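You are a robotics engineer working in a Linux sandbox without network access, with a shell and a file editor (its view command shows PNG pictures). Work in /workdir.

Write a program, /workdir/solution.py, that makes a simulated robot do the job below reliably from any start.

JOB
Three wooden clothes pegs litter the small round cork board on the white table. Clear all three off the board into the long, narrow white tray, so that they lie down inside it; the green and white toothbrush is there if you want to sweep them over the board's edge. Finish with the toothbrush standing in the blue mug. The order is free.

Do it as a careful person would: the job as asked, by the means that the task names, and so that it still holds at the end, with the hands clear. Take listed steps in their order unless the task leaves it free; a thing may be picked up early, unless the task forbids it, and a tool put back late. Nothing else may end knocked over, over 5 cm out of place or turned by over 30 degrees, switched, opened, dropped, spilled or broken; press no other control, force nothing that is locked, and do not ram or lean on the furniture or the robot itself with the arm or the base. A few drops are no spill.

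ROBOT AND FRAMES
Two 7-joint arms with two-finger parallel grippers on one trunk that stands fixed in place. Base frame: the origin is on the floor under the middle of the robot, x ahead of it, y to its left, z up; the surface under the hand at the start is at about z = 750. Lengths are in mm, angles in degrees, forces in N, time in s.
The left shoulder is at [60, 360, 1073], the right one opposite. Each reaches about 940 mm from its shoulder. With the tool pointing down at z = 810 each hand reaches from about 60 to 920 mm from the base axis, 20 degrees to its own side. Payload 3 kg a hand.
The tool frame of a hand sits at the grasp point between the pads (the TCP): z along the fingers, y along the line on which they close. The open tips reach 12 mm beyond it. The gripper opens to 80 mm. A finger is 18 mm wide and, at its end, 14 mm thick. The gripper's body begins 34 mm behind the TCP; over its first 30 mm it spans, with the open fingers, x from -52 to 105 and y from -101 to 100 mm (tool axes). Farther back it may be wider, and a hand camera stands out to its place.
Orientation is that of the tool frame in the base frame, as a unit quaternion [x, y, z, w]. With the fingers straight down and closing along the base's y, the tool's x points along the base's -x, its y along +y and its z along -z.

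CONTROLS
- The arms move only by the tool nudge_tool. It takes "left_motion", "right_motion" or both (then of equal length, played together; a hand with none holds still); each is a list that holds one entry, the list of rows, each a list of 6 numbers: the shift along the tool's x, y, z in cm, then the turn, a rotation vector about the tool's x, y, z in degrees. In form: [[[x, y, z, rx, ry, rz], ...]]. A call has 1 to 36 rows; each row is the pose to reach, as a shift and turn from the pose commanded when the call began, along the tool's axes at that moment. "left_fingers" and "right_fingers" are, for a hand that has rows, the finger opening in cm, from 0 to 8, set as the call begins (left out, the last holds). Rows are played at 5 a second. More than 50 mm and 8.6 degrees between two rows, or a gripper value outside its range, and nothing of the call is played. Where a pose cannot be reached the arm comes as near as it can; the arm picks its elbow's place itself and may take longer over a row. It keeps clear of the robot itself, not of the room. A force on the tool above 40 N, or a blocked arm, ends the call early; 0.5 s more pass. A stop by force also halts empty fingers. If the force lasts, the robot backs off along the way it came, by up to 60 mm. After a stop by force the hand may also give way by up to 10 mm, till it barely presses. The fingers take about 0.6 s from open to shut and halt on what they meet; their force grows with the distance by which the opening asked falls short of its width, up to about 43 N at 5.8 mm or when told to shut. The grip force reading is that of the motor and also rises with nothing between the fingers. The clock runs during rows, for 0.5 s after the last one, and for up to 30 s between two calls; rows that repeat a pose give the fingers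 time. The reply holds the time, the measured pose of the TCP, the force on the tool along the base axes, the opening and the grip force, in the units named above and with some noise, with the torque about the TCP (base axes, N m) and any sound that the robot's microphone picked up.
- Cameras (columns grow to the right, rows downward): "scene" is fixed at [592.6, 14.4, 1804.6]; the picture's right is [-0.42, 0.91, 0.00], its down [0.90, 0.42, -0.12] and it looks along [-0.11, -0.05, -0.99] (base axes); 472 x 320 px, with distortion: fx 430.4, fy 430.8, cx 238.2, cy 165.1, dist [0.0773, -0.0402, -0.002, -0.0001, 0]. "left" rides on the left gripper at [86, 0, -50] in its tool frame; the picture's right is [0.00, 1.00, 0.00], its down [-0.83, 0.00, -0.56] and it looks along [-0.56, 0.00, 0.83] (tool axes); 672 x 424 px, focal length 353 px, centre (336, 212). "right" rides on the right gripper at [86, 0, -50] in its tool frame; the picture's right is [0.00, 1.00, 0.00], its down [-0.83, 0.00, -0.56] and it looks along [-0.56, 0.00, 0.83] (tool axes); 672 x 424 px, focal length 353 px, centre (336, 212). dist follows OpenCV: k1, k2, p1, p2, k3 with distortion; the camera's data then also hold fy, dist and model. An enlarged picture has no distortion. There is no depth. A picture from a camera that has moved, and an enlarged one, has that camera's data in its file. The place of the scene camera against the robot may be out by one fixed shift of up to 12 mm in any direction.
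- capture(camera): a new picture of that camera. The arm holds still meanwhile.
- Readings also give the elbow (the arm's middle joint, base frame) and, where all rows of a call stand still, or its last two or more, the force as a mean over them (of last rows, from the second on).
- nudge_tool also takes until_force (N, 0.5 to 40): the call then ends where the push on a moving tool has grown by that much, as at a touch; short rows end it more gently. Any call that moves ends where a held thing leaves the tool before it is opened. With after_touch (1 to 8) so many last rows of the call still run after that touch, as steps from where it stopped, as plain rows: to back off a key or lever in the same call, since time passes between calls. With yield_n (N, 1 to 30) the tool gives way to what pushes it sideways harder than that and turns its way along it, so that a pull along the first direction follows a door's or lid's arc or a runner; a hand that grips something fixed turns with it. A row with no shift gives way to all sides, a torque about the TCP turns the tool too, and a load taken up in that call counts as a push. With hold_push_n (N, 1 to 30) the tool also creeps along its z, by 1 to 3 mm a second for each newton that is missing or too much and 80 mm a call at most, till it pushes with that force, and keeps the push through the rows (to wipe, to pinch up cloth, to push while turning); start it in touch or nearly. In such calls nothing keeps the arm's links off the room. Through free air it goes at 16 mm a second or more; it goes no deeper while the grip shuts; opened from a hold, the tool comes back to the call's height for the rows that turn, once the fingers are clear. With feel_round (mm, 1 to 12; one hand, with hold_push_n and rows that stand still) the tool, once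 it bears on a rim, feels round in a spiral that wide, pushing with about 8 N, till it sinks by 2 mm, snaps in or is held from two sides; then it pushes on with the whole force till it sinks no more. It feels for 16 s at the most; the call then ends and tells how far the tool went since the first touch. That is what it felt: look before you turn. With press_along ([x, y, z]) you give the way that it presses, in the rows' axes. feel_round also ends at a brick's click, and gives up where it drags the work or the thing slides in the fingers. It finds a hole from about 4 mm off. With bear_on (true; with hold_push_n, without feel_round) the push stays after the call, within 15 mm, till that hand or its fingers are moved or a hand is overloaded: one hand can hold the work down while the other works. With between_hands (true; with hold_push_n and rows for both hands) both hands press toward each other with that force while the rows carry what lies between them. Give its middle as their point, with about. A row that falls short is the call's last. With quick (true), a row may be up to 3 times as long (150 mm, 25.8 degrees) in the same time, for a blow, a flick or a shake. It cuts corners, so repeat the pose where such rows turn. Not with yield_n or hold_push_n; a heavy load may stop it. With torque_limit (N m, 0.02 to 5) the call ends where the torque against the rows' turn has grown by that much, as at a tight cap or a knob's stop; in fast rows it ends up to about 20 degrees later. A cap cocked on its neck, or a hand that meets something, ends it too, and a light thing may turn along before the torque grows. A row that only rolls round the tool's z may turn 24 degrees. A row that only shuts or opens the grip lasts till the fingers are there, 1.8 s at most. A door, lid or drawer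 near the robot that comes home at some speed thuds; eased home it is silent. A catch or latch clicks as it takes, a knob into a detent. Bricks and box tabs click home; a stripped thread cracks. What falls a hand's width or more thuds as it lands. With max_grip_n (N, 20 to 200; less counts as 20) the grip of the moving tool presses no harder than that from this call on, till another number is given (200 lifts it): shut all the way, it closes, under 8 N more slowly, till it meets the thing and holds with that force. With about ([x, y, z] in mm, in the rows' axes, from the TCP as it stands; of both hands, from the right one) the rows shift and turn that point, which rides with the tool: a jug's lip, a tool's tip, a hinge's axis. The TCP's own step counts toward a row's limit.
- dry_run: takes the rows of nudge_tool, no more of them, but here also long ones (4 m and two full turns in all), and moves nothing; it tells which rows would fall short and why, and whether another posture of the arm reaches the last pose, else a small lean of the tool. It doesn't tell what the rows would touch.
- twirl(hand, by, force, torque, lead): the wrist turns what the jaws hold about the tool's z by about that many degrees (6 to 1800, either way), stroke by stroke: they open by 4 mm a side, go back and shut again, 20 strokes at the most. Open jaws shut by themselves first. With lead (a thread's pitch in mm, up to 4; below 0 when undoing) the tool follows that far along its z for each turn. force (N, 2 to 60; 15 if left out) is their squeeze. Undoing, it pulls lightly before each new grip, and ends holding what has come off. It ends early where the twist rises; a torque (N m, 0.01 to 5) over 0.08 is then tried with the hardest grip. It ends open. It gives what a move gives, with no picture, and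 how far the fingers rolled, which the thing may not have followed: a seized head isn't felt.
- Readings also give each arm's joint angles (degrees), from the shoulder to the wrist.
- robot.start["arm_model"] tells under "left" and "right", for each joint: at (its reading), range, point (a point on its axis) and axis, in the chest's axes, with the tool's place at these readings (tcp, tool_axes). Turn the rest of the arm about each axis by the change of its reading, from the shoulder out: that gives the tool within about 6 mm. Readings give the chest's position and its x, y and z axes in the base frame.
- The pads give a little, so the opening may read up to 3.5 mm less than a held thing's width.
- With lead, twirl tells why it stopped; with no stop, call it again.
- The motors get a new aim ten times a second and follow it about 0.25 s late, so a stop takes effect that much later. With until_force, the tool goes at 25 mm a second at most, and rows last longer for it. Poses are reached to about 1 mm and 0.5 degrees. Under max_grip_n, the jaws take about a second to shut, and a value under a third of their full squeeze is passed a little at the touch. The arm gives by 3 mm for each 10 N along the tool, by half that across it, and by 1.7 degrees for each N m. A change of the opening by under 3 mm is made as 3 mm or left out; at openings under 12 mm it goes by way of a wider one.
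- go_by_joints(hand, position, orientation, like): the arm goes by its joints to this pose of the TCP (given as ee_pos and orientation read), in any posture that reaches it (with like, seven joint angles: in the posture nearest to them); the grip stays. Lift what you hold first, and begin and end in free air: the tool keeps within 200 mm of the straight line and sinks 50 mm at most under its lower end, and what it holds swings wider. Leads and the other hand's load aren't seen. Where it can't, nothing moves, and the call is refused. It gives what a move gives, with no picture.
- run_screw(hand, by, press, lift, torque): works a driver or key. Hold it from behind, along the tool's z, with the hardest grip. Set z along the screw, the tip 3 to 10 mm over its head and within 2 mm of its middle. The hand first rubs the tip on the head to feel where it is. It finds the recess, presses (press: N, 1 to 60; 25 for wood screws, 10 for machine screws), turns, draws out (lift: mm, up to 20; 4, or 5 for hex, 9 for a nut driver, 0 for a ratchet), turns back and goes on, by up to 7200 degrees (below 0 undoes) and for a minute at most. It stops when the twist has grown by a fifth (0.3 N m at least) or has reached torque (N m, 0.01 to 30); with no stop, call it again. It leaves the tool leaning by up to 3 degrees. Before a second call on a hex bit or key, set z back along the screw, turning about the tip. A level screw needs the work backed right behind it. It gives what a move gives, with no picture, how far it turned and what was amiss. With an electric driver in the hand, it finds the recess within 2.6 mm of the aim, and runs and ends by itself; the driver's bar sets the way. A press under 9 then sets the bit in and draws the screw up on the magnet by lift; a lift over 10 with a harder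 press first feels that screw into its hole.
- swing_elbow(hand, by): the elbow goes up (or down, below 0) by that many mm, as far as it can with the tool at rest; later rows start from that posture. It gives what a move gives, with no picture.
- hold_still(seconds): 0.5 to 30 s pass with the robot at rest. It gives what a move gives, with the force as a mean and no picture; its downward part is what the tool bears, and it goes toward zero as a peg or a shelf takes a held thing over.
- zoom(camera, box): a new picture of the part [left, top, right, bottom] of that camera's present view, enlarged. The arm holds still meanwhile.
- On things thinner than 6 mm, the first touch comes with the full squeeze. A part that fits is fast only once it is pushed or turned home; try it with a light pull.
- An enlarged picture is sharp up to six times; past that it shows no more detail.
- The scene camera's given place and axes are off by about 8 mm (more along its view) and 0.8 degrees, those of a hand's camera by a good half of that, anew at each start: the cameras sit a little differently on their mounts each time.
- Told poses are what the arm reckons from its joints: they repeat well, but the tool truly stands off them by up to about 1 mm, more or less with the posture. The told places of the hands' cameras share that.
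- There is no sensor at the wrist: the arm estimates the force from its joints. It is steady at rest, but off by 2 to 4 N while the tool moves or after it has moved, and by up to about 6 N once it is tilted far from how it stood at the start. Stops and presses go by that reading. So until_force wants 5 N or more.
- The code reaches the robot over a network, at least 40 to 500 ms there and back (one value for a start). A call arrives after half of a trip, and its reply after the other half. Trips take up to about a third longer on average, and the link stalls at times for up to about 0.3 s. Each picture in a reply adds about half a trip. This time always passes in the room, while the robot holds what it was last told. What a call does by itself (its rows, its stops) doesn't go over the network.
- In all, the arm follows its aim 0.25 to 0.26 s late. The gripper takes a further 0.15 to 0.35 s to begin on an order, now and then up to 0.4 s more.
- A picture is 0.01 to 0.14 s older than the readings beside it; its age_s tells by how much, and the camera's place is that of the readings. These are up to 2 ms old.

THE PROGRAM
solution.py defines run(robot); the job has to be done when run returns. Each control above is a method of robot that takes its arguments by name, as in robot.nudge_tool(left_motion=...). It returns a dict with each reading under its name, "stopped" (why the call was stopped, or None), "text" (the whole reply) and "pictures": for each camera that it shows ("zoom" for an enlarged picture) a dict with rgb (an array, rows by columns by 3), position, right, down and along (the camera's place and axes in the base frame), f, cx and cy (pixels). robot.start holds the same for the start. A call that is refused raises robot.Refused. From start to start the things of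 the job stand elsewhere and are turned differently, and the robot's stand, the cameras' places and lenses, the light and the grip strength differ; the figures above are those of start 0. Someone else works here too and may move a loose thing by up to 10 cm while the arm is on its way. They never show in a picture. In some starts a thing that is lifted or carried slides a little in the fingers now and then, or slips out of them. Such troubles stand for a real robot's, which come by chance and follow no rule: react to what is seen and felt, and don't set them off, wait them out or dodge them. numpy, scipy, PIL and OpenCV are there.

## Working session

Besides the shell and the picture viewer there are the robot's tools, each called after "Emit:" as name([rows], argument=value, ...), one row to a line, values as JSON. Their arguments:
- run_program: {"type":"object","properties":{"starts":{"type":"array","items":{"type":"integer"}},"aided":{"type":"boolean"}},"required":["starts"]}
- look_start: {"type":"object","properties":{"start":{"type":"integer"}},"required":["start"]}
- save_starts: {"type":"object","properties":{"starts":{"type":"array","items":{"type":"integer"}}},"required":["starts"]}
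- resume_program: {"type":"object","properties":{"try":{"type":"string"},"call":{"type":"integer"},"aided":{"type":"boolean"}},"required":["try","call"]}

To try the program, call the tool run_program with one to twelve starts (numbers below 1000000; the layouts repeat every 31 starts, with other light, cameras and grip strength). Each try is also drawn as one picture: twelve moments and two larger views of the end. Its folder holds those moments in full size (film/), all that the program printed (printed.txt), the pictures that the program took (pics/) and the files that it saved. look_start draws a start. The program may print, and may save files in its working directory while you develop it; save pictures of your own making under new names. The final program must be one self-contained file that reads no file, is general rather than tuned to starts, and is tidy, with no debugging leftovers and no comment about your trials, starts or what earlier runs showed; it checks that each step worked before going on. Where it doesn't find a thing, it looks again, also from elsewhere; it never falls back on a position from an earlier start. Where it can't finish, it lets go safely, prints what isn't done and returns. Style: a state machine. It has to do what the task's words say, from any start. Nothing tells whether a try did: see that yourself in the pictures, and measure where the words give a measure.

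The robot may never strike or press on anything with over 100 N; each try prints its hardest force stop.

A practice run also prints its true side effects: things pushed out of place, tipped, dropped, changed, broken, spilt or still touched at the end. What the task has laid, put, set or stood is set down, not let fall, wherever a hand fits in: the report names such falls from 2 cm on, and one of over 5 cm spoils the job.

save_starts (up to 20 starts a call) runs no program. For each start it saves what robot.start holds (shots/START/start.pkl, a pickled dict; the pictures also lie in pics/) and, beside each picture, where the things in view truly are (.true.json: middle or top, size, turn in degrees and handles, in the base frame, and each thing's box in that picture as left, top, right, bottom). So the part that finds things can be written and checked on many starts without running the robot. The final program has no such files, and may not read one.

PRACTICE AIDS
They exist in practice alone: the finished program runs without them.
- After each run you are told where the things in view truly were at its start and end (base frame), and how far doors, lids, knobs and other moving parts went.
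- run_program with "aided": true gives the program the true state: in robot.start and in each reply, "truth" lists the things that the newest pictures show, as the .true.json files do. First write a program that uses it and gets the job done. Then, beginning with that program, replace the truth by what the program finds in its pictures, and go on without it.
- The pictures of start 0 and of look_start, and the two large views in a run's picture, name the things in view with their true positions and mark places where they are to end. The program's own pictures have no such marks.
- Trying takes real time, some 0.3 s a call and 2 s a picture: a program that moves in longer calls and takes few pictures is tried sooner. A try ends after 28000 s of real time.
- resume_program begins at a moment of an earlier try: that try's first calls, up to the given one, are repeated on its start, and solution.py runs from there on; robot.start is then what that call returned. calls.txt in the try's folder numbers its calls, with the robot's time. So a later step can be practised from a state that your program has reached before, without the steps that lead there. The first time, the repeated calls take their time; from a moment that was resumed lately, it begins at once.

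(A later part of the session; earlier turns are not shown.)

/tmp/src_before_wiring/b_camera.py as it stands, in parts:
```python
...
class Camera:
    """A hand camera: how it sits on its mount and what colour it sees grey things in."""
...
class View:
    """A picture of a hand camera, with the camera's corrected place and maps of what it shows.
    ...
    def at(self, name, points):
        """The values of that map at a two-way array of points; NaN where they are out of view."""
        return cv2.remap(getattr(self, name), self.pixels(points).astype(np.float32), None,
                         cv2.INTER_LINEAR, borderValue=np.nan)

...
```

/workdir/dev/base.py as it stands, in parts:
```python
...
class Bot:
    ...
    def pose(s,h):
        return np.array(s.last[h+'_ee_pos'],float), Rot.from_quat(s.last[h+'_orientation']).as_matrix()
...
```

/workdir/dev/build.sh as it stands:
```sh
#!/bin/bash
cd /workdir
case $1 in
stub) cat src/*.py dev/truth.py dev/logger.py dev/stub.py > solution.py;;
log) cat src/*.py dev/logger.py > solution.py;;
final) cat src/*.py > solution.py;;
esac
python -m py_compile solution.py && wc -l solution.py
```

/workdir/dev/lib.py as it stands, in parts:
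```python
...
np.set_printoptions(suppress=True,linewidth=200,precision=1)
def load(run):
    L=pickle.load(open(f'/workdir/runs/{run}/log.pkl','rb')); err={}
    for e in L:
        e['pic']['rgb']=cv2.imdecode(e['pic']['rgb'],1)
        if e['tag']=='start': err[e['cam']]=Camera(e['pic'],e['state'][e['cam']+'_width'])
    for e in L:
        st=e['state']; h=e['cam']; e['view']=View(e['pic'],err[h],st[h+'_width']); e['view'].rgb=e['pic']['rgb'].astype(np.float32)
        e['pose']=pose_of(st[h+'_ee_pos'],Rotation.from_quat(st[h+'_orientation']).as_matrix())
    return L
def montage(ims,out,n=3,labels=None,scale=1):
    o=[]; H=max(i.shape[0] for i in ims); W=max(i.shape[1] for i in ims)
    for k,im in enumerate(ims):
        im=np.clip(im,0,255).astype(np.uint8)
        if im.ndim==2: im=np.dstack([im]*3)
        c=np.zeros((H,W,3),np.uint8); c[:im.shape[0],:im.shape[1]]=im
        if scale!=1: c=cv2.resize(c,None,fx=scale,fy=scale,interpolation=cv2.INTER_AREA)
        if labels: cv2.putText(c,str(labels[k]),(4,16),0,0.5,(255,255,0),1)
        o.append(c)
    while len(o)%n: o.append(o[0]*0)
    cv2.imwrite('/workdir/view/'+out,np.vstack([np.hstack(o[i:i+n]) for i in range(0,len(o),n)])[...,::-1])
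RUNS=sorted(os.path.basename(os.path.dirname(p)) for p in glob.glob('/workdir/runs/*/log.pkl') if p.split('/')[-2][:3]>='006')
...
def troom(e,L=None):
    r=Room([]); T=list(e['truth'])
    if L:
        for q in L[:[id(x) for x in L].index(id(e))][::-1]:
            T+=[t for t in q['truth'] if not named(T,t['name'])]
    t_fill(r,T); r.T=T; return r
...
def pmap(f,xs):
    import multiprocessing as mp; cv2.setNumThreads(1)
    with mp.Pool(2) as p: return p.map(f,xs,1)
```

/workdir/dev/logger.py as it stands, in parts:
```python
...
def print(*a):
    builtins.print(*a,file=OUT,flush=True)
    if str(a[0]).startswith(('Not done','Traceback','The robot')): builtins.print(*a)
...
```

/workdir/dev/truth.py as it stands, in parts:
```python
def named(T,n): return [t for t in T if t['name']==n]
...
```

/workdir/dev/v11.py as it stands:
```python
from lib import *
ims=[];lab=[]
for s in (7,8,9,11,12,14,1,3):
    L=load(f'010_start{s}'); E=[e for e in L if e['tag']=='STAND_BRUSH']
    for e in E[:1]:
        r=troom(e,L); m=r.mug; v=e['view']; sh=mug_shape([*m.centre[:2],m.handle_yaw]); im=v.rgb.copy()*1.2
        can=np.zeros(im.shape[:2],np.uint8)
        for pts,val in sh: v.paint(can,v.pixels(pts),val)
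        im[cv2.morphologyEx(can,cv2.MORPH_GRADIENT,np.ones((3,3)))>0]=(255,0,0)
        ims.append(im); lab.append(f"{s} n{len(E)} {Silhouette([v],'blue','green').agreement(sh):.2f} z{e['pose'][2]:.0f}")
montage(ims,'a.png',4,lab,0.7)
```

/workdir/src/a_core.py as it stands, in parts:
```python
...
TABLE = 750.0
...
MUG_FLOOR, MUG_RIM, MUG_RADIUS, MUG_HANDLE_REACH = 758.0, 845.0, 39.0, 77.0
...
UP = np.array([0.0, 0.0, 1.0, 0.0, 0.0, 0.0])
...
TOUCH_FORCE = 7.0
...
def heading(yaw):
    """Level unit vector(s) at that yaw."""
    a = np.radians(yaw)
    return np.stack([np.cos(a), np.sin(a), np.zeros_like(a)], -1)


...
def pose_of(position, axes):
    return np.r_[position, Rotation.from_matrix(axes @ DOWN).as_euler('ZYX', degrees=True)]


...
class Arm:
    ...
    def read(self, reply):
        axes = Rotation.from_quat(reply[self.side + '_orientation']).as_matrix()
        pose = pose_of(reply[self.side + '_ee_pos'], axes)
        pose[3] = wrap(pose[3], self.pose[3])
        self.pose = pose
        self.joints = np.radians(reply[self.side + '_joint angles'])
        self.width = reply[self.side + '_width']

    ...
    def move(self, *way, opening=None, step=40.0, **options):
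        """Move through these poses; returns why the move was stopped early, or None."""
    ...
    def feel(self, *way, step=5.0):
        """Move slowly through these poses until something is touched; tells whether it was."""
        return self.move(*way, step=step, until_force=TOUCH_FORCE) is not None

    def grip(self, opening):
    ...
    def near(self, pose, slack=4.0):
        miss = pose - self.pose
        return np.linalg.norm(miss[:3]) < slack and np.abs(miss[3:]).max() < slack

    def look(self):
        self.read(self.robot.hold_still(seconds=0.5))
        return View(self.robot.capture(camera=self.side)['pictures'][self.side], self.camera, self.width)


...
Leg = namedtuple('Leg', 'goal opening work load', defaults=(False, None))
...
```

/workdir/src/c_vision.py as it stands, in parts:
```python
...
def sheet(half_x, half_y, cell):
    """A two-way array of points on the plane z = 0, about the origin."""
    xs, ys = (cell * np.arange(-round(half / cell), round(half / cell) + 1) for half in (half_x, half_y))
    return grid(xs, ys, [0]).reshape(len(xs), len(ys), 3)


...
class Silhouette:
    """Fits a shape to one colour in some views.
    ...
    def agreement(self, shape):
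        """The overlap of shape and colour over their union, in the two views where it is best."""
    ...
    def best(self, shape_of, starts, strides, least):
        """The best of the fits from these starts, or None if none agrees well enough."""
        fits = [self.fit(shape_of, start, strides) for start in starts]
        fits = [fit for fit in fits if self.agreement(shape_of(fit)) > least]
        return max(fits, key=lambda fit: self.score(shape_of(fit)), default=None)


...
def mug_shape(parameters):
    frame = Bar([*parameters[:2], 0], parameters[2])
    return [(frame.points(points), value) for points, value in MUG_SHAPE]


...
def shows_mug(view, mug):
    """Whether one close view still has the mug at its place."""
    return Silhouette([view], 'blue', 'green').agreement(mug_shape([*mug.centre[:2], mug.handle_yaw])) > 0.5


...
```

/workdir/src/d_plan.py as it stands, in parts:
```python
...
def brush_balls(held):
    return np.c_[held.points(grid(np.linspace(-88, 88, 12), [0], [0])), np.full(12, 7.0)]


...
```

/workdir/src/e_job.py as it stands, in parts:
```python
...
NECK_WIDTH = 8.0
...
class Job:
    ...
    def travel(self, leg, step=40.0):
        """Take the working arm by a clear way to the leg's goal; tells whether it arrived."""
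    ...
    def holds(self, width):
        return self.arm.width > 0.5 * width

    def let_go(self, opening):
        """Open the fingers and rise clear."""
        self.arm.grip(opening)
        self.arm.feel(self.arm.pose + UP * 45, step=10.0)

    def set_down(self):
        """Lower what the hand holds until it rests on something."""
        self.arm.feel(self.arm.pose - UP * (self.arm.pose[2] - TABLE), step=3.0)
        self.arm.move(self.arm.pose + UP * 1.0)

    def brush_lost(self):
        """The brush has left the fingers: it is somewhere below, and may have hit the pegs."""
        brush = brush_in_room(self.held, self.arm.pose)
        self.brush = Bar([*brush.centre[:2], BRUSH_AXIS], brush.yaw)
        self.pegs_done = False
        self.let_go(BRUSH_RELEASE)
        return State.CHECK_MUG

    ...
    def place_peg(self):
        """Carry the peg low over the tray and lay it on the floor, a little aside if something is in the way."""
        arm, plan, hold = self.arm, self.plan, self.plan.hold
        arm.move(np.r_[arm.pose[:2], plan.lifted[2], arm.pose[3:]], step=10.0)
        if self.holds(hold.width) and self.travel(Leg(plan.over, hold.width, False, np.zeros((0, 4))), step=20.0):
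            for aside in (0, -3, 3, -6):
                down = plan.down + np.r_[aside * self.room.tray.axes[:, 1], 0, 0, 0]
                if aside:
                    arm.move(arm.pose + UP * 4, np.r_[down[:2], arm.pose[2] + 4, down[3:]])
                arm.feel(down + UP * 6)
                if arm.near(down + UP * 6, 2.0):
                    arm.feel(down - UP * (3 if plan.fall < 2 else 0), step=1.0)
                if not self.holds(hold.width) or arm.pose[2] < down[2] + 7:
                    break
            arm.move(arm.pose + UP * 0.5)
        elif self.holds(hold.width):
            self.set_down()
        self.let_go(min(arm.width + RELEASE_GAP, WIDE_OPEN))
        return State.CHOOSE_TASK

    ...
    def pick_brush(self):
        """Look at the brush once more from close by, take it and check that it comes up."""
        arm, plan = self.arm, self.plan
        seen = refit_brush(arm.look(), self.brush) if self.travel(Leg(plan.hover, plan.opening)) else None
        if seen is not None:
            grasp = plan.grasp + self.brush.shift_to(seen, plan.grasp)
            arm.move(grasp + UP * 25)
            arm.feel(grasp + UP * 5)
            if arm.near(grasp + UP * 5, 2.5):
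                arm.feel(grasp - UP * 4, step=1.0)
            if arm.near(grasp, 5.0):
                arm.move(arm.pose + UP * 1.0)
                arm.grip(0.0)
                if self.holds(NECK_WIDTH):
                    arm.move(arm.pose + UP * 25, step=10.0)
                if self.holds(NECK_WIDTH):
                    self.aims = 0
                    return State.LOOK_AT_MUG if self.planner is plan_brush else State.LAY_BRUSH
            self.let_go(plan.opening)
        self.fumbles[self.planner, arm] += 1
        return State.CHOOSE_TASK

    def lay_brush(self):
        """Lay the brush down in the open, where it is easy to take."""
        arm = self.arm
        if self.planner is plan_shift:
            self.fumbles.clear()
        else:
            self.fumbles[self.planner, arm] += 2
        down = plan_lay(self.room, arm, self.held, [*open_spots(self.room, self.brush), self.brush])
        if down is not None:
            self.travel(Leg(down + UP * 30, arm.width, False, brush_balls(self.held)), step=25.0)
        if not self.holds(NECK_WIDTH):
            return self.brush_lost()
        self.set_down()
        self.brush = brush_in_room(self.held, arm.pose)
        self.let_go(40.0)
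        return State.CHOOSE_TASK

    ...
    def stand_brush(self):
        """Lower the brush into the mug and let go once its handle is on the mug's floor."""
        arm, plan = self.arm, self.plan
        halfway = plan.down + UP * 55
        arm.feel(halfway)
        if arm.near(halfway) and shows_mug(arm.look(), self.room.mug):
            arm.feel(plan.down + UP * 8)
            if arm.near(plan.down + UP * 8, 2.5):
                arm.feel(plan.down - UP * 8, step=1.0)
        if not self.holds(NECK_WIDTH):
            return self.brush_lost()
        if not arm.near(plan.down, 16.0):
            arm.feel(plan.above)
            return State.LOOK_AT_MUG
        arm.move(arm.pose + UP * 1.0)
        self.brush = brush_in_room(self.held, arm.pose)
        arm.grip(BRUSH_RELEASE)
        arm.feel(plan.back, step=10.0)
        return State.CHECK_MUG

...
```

View /workdir/view/a.png

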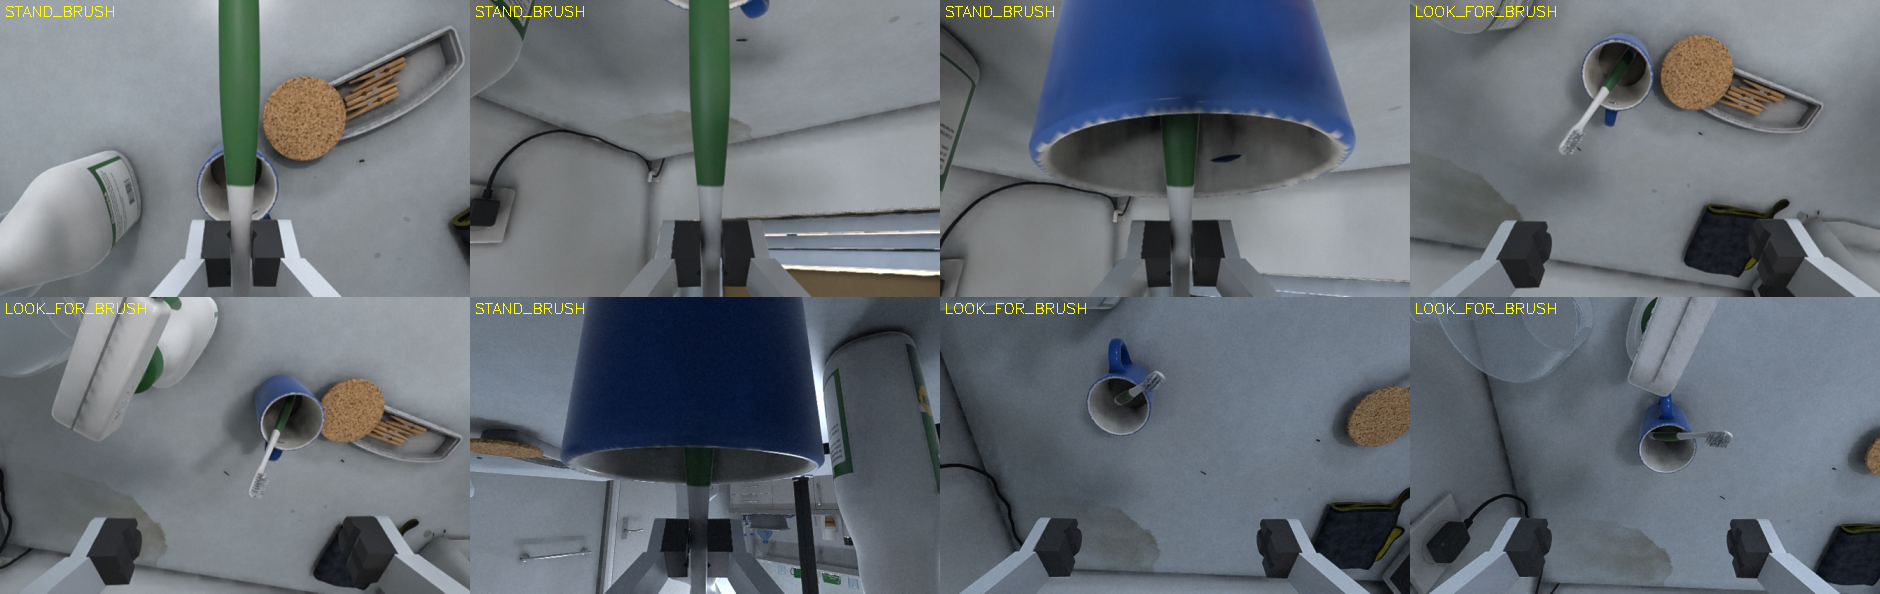

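```bash
cd /workdir/dev && python - <<'E'
p='lib.py'; s=open(p).read()
a=s.index('def load'); b=s.index('def montage')
s=s[:a]+'''class Entry(dict):
    def __missing__(e,k):
        assert k=='view'
        pic=dict(e['pic']); pic['rgb']=cv2.imdecode(pic['rgb'],1)
        v=e['view']=View(pic,e['camera'],e['state'][e['cam']+'_width']); v.rgb=pic['rgb'].astype(np.float32); return v
def load(run):
    L=[Entry(e) for e in pickle.load(open(f'/workdir/runs/{run}/log.pkl','rb'))]; err={}
    for e in L:
        if e['tag']=='start': err[e['cam']]=Camera(dict(e['pic'],rgb=cv2.imdecode(e['pic']['rgb'],1)),e['state'][e['cam']+'_width'])
    for e in L:
        st=e['state']; h=e['cam']; e['camera']=err[h]
        e['pose']=pose_of(st[h+'_ee_pos'],Rotation.from_quat(st[h+'_orientation']).as_matrix())
    return L
'''+s[b:]
open(p,'w').write(s)
E
python v11.py; free -m; du -sh ../runs; df -h /workdir | tail -1
```

```text
               total        used        free      shared  buff/cache   available
Mem:            3984         290        3316          13         597        3694
Swap:              0           0           0
1.2G	../runs
/dev/vda        252G  2.8G   79G   4% /
```

View /workdir/view/a.png

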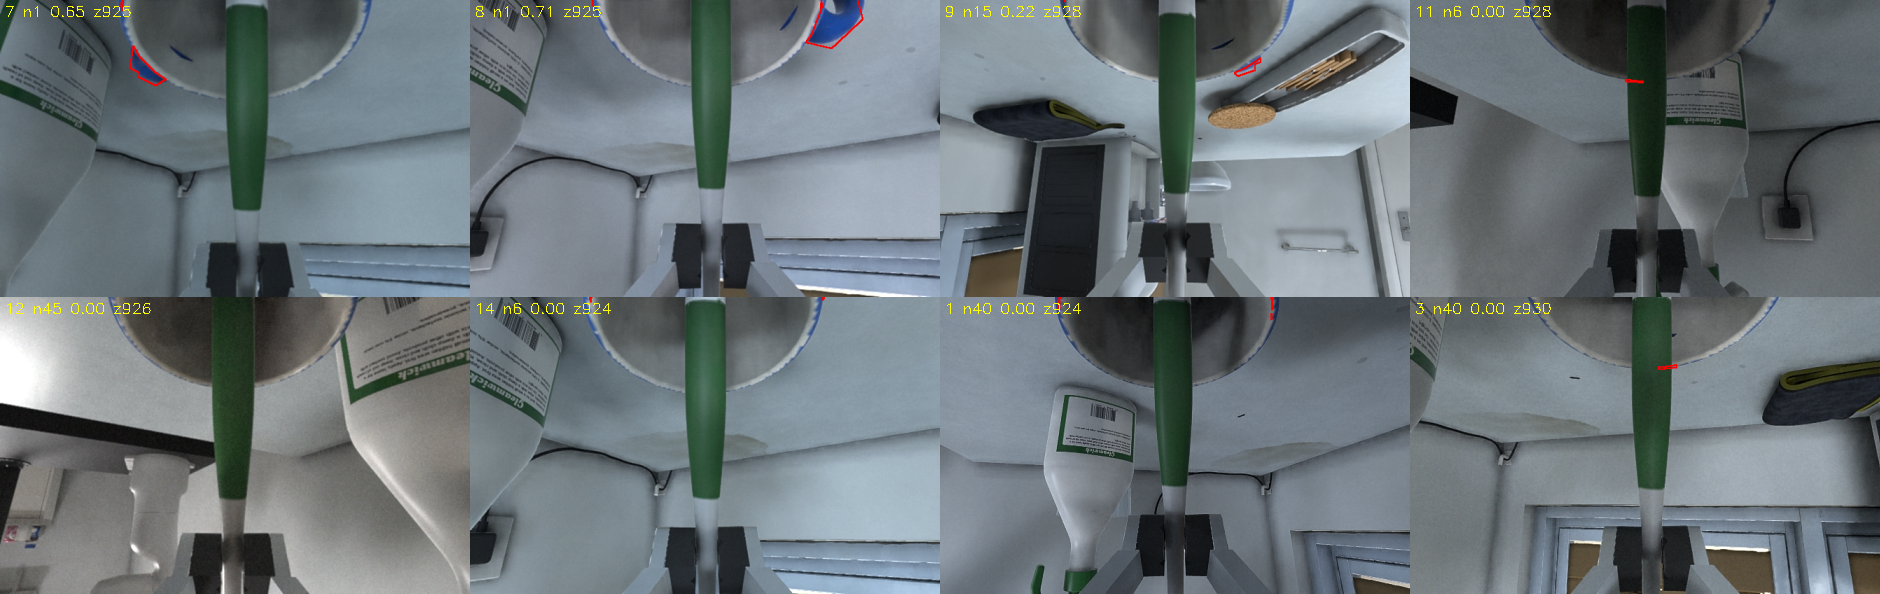

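```bash
cd /workdir/dev && cat > v11.py <<'E'
from lib import *
for run in RUNS:
    if run[:3]>'009': continue
    L=load(run); E=[e for e in L if e['tag']=='STAND_BRUSH' and e['pose'][2]<900]
    for e in E[:1]:
        r=troom(e,L); m=r.mug; S=Silhouette([e['view']],'blue','green'); h=heading(e['pose'][3]); l=heading(e['pose'][3]+90)
        A=lambda d,y=0:S.agreement(mug_shape([*(m.centre+d)[:2],m.handle_yaw+y]))
        print(run,np.round([A(0),A(0,180),A(4*h),A(-4*h),A(4*l),-1,A(30*h),A(-30*h),A(30*l),A(45*h),A(-45*h),A(45*l),A(70*h)],2).tolist())
E
python v11.py
cat > v12.py <<'E'
from lib import *
for run in RUNS:
    L=load(run); E=[e for e in L if e['tag'] in('CHECK_MUG','LOOK_FOR_BRUSH')]; out=run
    for e in E:
        r=troom(e,L); t=named(e['truth'],'old toothbrush'); points = sheet(MUG_RADIUS, MUG_RADIUS, 1.0); opening = np.linalg.norm(points, axis=-1) < MUG_RADIUS - 6
        out+=f" {'IN' if t and t[0]['centre'][2]>800 else 'out'}:{np.nansum(e['view'].at('green', points + r.mug.centre + [0, 0, MUG_RIM])[opening]):.0f}"
    print(out)
E
python v12.py
```

```text
006_start30 [0.94, 0.82, 0.84, 0.83, 0.88, -1.0, 0.61, 0.0, 0.58, 0.57, 0.0, 0.48, 0.45]
007_start0 [0.93, 0.92, 0.88, 0.87, 0.87, -1.0, 0.74, 0.0, 0.55, 0.7, 0.0, 0.45, 0.58]
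007_start13 [0.88, 0.89, 0.8, 0.86, 0.86, -1.0, 0.65, 0.0, 0.64, 0.63, 0.0, 0.56, 0.55]
007_start15 [0.87, 0.77, 0.85, 0.86, 0.87, -1.0, 0.8, 0.0, 0.73, 0.81, 0.0, 0.66, 0.76]
007_start16 [0.92, 0.78, 0.93, 0.83, 0.86, -1.0, 0.81, 0.31, 0.49, 0.77, 0.0, 0.37, 0.69]
007_start17 [0.89, 0.85, 0.87, 0.85, 0.86, -1.0, 0.87, 0.64, 0.72, 0.87, 0.64, 0.67, 0.85]
007_start19 [0.85, 0.84, 0.81, 0.84, 0.78, -1.0, 0.68, 0.0, 0.53, 0.65, 0.0, 0.42, 0.59]
007_start2 [0.87, 0.87, 0.91, 0.83, 0.81, -1.0, 0.84, 0.79, 0.71, 0.87, 0.0, 0.7, 0.85]
007_start28 [0.91, 0.89, 0.88, 0.83, 0.88, -1.0, 0.76, 0.0, 0.68, 0.73, 0.0, 0.59, 0.7]
007_start4 [0.88, 0.77, 0.83, 0.88, 0.82, -1.0, 0.77, 0.0, 0.62, 0.74, 0.0, 0.55, 0.67]
007_start5 [0.84, 0.83, 0.83, 0.84, 0.8, -1.0, 0.75, 0.0, 0.58, 0.73, 0.0, 0.45, 0.66]
007_start6 [0.91, 0.92, 0.9, 0.9, 0.9, -1.0, 0.81, 0.51, 0.77, 0.83, 0.0, 0.71, 0.79]
006_start3 out:0 out:0 out:0 out:0 out:0 out:0 out:0 out:0 out:0 out:0 out:0 out:0 out:0 out:0 out:0 out:0 out:0 out:0 out:0 out:0 out:0 out:0 out:0 out:0
006_start30 IN:399 IN:353
007_start0 out:0 out:0 IN:487 IN:336
007_start1
007_start13 IN:448 IN:246
007_start15 out:0 out:0
007_start16 out:0 out:0 IN:44 IN:125
007_start17 IN:398 IN:270
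007_start19 out:0 out:0
007_start2
007_start28 out:0 out:0 IN:453 IN:200
007_start4 IN:496 IN:353
007_start5
007_start6 IN:471 IN:225
010_start1 out:0 out:0
010_start11 IN:496 IN:363
010_start12
010_start14 IN:370 IN:174
010_start3
010_start7 IN:483 IN:351
010_start8 out:0 out:0 IN:476 IN:320
010_start9 out:0 out:0 IN:493 IN:361
```

```bash
cd /workdir/dev && cat > v11.py <<'E'
from lib import *
def f(run):
    if run[:3]>'009': return run
    L=load(run); E=[e for e in L if e['tag']=='STAND_BRUSH' and e['pose'][2]<900]; out=run
    for e in E[:1]:
        r=troom(e,L); m=r.mug; S=Silhouette([e['view']],'blue','green'); h=heading(e['pose'][3]); l=heading(e['pose'][3]+90)
        for d,y in ((0*h,0),(0*h,180),(4*h,30),(-4*h,-30),(4*l,0),(30*h,0),(-30*h,0),(30*l,0),(45*h,0),(-45*h,0),(45*l,0),(70*h,0),(100*h,0)):
            t=time.time(); fit=S.best(lambda p:mug_shape([*p,m.handle_yaw+y]),[(m.centre+d)[:2]],[6,6],0.7)
            out+=f" {'--' if fit is None else round(np.linalg.norm(fit-(m.centre+d)[:2]))}"
        out+=f' {time.time()-t:.1f}'
    return out
print('\n'.join(pmap(f,RUNS)))
E
python v11.py
```

```text
006_start3
006_start30 1 1 4 4 3 30 -- 29 45 -- 44 70 100 0.0
007_start0 2 2 6 2 5 31 28 30 47 -- 45 72 102 0.0
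007_start1
007_start13 2 1 5 3 4 16 -- 30 27 -- 45 50 102 0.0
007_start15 2 2 2 3 3 14 -- 29 26 -- 44 72 102 0.0
007_start16 2 2 1 6 5 28 32 30 43 -- 45 68 98 0.0
007_start17 1 0 3 4 3 16 -- 33 29 -- 40 53 101 0.0
007_start19 1 2 5 4 5 31 -- 31 46 -- 46 71 101 0.0
007_start2 4 5 55 49 51 29 58 76 21 6 89 112 99 0.0
007_start28 1 1 5 3 4 31 -- 30 46 -- 45 71 101 0.0
007_start4 2 3 7 2 5 32 28 31 33 -- 46 72 102 0.0
007_start5 6 12 15 10 10 34 27 35 49 -- 50 74 104 0.0
007_start6 3 7 10 5 4 33 27 29 48 -- 44 73 103 0.0
010_start1
010_start11
010_start12
010_start14
010_start3
010_start7
010_start8
010_start9
```

```bash
cd /workdir && python - <<'E'
def sub(s,a,b):
    assert s.count(a)==1,a
    return s.replace(a,b)
p='src/c_vision.py'; s=open(p).read()
s=sub(s,'''    return Silhouette([view], 'blue', 'green').agreement(mug_shape([*mug.centre[:2], mug.handle_yaw])) > 0.5
''','''    fit = Silhouette([view], 'blue', 'green').best(lambda p: mug_shape([*p, mug.handle_yaw]), [mug.centre[:2]], [6, 6], 0.7)
    return fit is not None and np.linalg.norm(fit - mug.centre[:2]) < 14
''')
open(p,'w').write(s)
p='src/e_job.py'; s=open(p).read()
s=sub(s,'''        halfway = plan.down + UP * 55
        arm.feel(halfway)
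        if arm.near(halfway) and shows_mug(arm.look(), self.room.mug):
            arm.feel(plan.down + UP * 8)
            if arm.near(plan.down + UP * 8, 2.5):
                arm.feel(plan.down - UP * 8, step=1.0)
        if not self.holds(NECK_WIDTH):
            return self.brush_lost()
        if not arm.near(plan.down, 16.0):
            arm.feel(plan.above)
''','''        arm.feel(plan.down + UP * 8)
        if arm.near(plan.down + UP * 8, 2.5):
            arm.feel(plan.down - UP * 8, step=1.0)
        mug_in_place = self.aims > 2 or shows_mug(arm.look(), self.room.mug)
        if not self.holds(NECK_WIDTH):
            return self.brush_lost()
        if not (mug_in_place and arm.near(plan.down, 16.0)):
            arm.feel(plan.above)
''')
s=sub(s,'''        """Lower the brush into the mug and let go once its handle is on the mug's floor."""''','''        """Lower the brush into the mug and let go once its handle is on the mug's floor.

        A mug that is not seen around the handle is looked for from above twice more."""''')
open(p,'w').write(s)
E
grep -h '!!' runs/010_*/trace.txt | cut -c1-220; for s in 1 3; do grep -B3 -A3 '40 N' runs/010_start$s/trace.txt | cut -c1-200; done; grep -h "LOOK_AT_PEGS" runs/010_start{11,12,14,1,3}/trace.txt | sed 's/.*cpu//' 
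```

```text
  !! call 192 PICK_BRUSH stopped in row 8 (right hand): the force on the tool passed its limit at 40 N (the readings are from after the stop); the commanded pose is now the me [371.3, -62.8, 764.9] [-0.5, -0.1, 1.4] 39.7
  !! call 364 LOOK_AT_MUG stopped in row 9 (right hand): the held thing left the tool; the commanded pose is now the measured one [433.8, -20.4, 856.8] [0.3, -0.3, 0.8] 0.0
  !! call 436 LAY_BRUSH stopped in row 13 (left hand): the force on the tool passed its limit at 40 N (the readings are from after the stop); the commanded pose is now the me [438.4, -45.4, 761.8] [-2.0, -0.9, 1.3] 11.7
  !! call 101 LOOK_AT_MUG stopped in row 6 (right hand): the held thing left the tool; the commanded pose is now the measured one [427.8, -131.2, 852.3] [-0.8, 0.0, 0.5] 0.0
  !! call 105 LOOK_AT_MUG stopped in row 13 (right hand): the held thing left the tool; the commanded pose is now the measured one [481.4, -223.3, 935.1] [-0.7, -0.2, -0.5] 0.0
174   267s LAY_BRUSH -> CHOOSE_TASK left [372, -65, 811, -60, 26, 0] w40.0 cpu 0.2 brush [358, -42, 755, -60, 0] done False
179   280s LOOK_AT_BRUSH -> CHOOSE_GRASP left [436, -60, 945, -53, 25, 0] w80.0 cpu 0.3 brush [359, -41, 754, -59, 0] done False
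185   286s CHOOSE_GRASP -> PICK_BRUSH right [480, -341, 1180, 0, 0, 0] w79.7 cpu 0.9 plan_brush [371, -62, 766, -59, 28, 0]
  !! call 192 PICK_BRUSH stopped in row 8 (right hand): the force on the tool passed its limit at 40 N (the readings are from after the stop); the commanded pose is now the me [371.3, -62.8, 764.9] [-
186   290s PICK_BRUSH -> LOOK_AT_MUG right [371, -63, 791, -60, 28, 0] w8.3 cpu 0.1 
195   304s LOOK_AT_MUG -> CARRY_BRUSH right [571, -19, 1001, 90, 0, 0] w8.3 cpu 0.9 mug [657, 19, 86] held [16, 0, 20, -26]
198   312s CARRY_BRUSH -> STAND_BRUSH right [658, 45, 975, 90, -38, 0] w8.3 cpu 0.6 mug [657, 19, 86] held [16, 0, 20, -25]
417   604s LOOK_AT_BRUSH -> CHOOSE_GRASP right [464, 90, 946, 44, 25, 0] w79.8 cpu 0.4 brush [461, 1, 754, 0, 0] done False
424   614s CHOOSE_GRASP -> PICK_BRUSH left [479, 340, 1181, 0, 0, 0] w79.9 cpu 0.4 plan_shift [451, 1, 763, 0, 0, 0]
425   619s PICK_BRUSH -> LAY_BRUSH left [451, 1, 785, 0, 0, 0] w11.7 cpu 0.1 
  !! call 436 LAY_BRUSH stopped in row 13 (left hand): the force on the tool passed its limit at 40 N (the readings are from after the stop); the commanded pose is now the me [438.4, -45.4, 761.8] [-2
434   632s LAY_BRUSH -> CHOOSE_TASK left [438, -45, 808, 30, 0, 0] w39.7 cpu 0.2 brush [447, -40, 754, 30, 0] done False
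439   642s LOOK_AT_BRUSH -> CHOOSE_GRASP right [461, 39, 945, 40, 25, 0] w79.8 cpu 0.4 brush [447, -42, 754, 30, 0] done False
446   652s CHOOSE_GRASP -> PICK_BRUSH right [461, 39, 945, 40, 25, 0] w79.8 cpu 0.5 plan_brush [468, -30, 766, 30, 28, 0]
 3.0 tray [596, 21, 246] 0[-87, -20, 784, -1, 0] 0[-86, 8, 784, -1, 0] 0[-86, 36, 784, -1, 0] (90, 0, 0, 0) fall 0
 2.6 tray [596, 21, 246] 0[17, 20, 758, 0, 0] 0[-89, -20, 784, 0, 0] 0[-88, 8, 784, 0, 0] (90, 0, 0, 0) fall 0
 2.9 tray [596, 20, 246] 0[14, 3, 758, 0, 0] 0[17, 20, 758, 0, 0] 0[-91, -20, 784, 1, 0] (90, 0, 0, 0) fall 1
 2.1 tray [595, 21, 246] 0[14, 3, 758, 1, 0] 0[17, 20, 758, 0, 0] 0[18, -12, 758, 4, 0]
 2.7 tray [576, 101, 345] 0[-87, -21, 784, -1, 0] 0[-86, 34, 784, -1, 0] 0[-86, 7, 784, -1, 0] (90, 0, 0, 0) fall 0
 2.3 tray [575, 101, 345] 0[19, 18, 758, 0, 0] 0[-88, 7, 784, -1, 0] 0[-89, -21, 784, -1, 0] (90, 0, 0, 0) fall 0
 2.5 tray [575, 101, 345] 0[19, 19, 758, 0, 0] 0[22, 2, 758, 2, 0] 0[-89, -21, 784, 0, 0] (90, 0, 0, 0) fall 8
 1.9 tray [575, 101, 345] 0[18, 19, 758, 0, 0] 0[22, 2, 758, 2, 0] 0[19, -13, 758, 2, 0]
 2.9 tray [641, 64, 92] 0[-88, 6, 784, -1, 0] 0[-87, 34, 784, -1, 0] 0[-88, -22, 784, -1, 0] (90, 0, 0, 0) fall 0
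 2.6 tray [642, 63, 93] 0[20, 19, 758, 0, 0] 0[-88, -21, 784, -1, 0] 0[-88, 7, 784, -2, 0] (90, 0, 0, 0) fall 0
 3.0 tray [641, 65, 93] 0[20, 19, 758, 1, 0] 0[19, 1, 758, -1, 0] 0[-89, -21, 784, -2, 0] (90, 0, 0, -15) fall 5
 2.1 tray [642, 65, 93] 0[20, 19, 758, 0, 0] 0[20, 1, 758, 0, 0] 0[16, -14, 758, -179, 0]
 2.7 tray [550, 100, 269] 0[-85, 36, 784, -2, 0] 0[-87, -20, 784, -2, 0] 0[-86, 8, 784, -1, 0] (90, 0, 0, 0) fall 0
 2.6 tray [550, 100, 269] 0[17, 18, 758, 0, 0] 0[-89, -20, 784, 0, 0] 0[-89, 8, 784, 0, 0] (90, 0, 0, 0) fall 0
 2.6 tray [551, 99, 268] 0[16, 18, 758, 0, 0] 0[13, 2, 758, -2, 0] 0[-90, -21, 784, 0, 0] (90, 0, 0, 0) fall 9
 1.8 tray [551, 100, 268] 0[10, -12, 758, 0, 0] 0[16, 18, 758, 0, 0] 0[13, 3, 758, -2, 0]
 3.2 tray [550, 100, 268] 0[11, -12, 758, 1, 0] 0[17, 18, 758, 0, 0] 0[13, 3, 758, -1, 0]
 2.8 tray [620, 204, 213] 0[-86, 7, 784, -1, 0] 0[-87, -21, 784, -1, 0] 0[-85, 34, 784, -1, 0] (90, 0, 0, 0) fall 0
 2.5 tray [621, 204, 213] 0[18, 19, 758, 0, 0] 0[-87, -22, 784, -1, 0] 0[-87, 6, 784, -1, 0] (90, 0, 0, 0) fall 0
 2.7 tray [620, 204, 213] 0[18, 19, 758, 0, 0] 0[22, 5, 758, 1, 0] 0[-87, -22, 784, -1, 0] (90, 0, 0, 0) fall 0
 2.1 tray [620, 204, 213] 0[26, -10, 758, 3, 0] 0[18, 19, 758, 0, 0] 0[21, 5, 758, 2, 0]
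```

```bash
cd /workdir && python - <<'E'
def sub(s,a,b):
    assert s.count(a)==1,a
    return s.replace(a,b)
p='src/a_core.py'; s=open(p).read()
s=sub(s,'''        """Move slowly through these poses until something is touched; tells whether it was."""
        return self.move(*way, step=step, until_force=TOUCH_FORCE) is not None
''','''        """Move slowly through these poses until something is touched."""
        self.move(*way, step=step, until_force=TOUCH_FORCE)

    def lower(self, goal, beyond):
        """Sink to goal and that far beyond it, the last part very slowly, until something is touched."""
        self.feel(goal + UP * 6)
        if self.near(goal + UP * 6, 2.5):
            self.feel(goal - UP * beyond, step=1.0)
''')
open(p,'w').write(s)
p='src/e_job.py'; s=open(p).read()
s=sub(s,'''                arm.feel(down + UP * 6)
                if arm.near(down + UP * 6, 2.0):
                    arm.feel(down - UP * (3 if plan.fall < 2 else 0), step=1.0)
''','''                arm.lower(down, 3 if plan.fall < 2 else 0)
''')
s=sub(s,'''            arm.feel(grasp + UP * 5)
            if arm.near(grasp + UP * 5, 2.5):
                arm.feel(grasp - UP * 4, step=1.0)
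''','''            arm.lower(grasp, 4)
''')
s=sub(s,'''        arm.feel(plan.down + UP * 8)
        if arm.near(plan.down + UP * 8, 2.5):
            arm.feel(plan.down - UP * 8, step=1.0)
''','''        arm.lower(plan.down, 8)
''')
s=sub(s,'''        if down is not None:
            self.travel(Leg(down + UP * 30, arm.width, False, brush_balls(self.held)), step=25.0)
        if not self.holds(NECK_WIDTH):
            return self.brush_lost()
        self.set_down()
''','''        if down is not None and self.travel(Leg(down + UP * 30, arm.width, False, brush_balls(self.held)), step=25.0):
            arm.lower(down, 4)
        elif self.holds(NECK_WIDTH):
            self.set_down()
        if not self.holds(NECK_WIDTH):
            return self.brush_lost()
''')
s=sub(s,'''        self.arm.feel(self.arm.pose - UP * (self.arm.pose[2] - TABLE), step=3.0)
        self.arm.move(self.arm.pose + UP * 1.0)
''','''        self.arm.feel(self.arm.pose - UP * (self.arm.pose[2] - TABLE), step=2.0)
''')
s=sub(s,'''        """Open the fingers and rise clear."""
''','''        """Ease off, open the fingers and rise clear."""
        self.arm.move(self.arm.pose + UP * 0.5)
''')
s=sub(s,'''                    break
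            arm.move(arm.pose + UP * 0.5)
''','''                    break
''')
open(p,'w').write(s)
E
dev/build.sh log
```

```text
1723 solution.py
```

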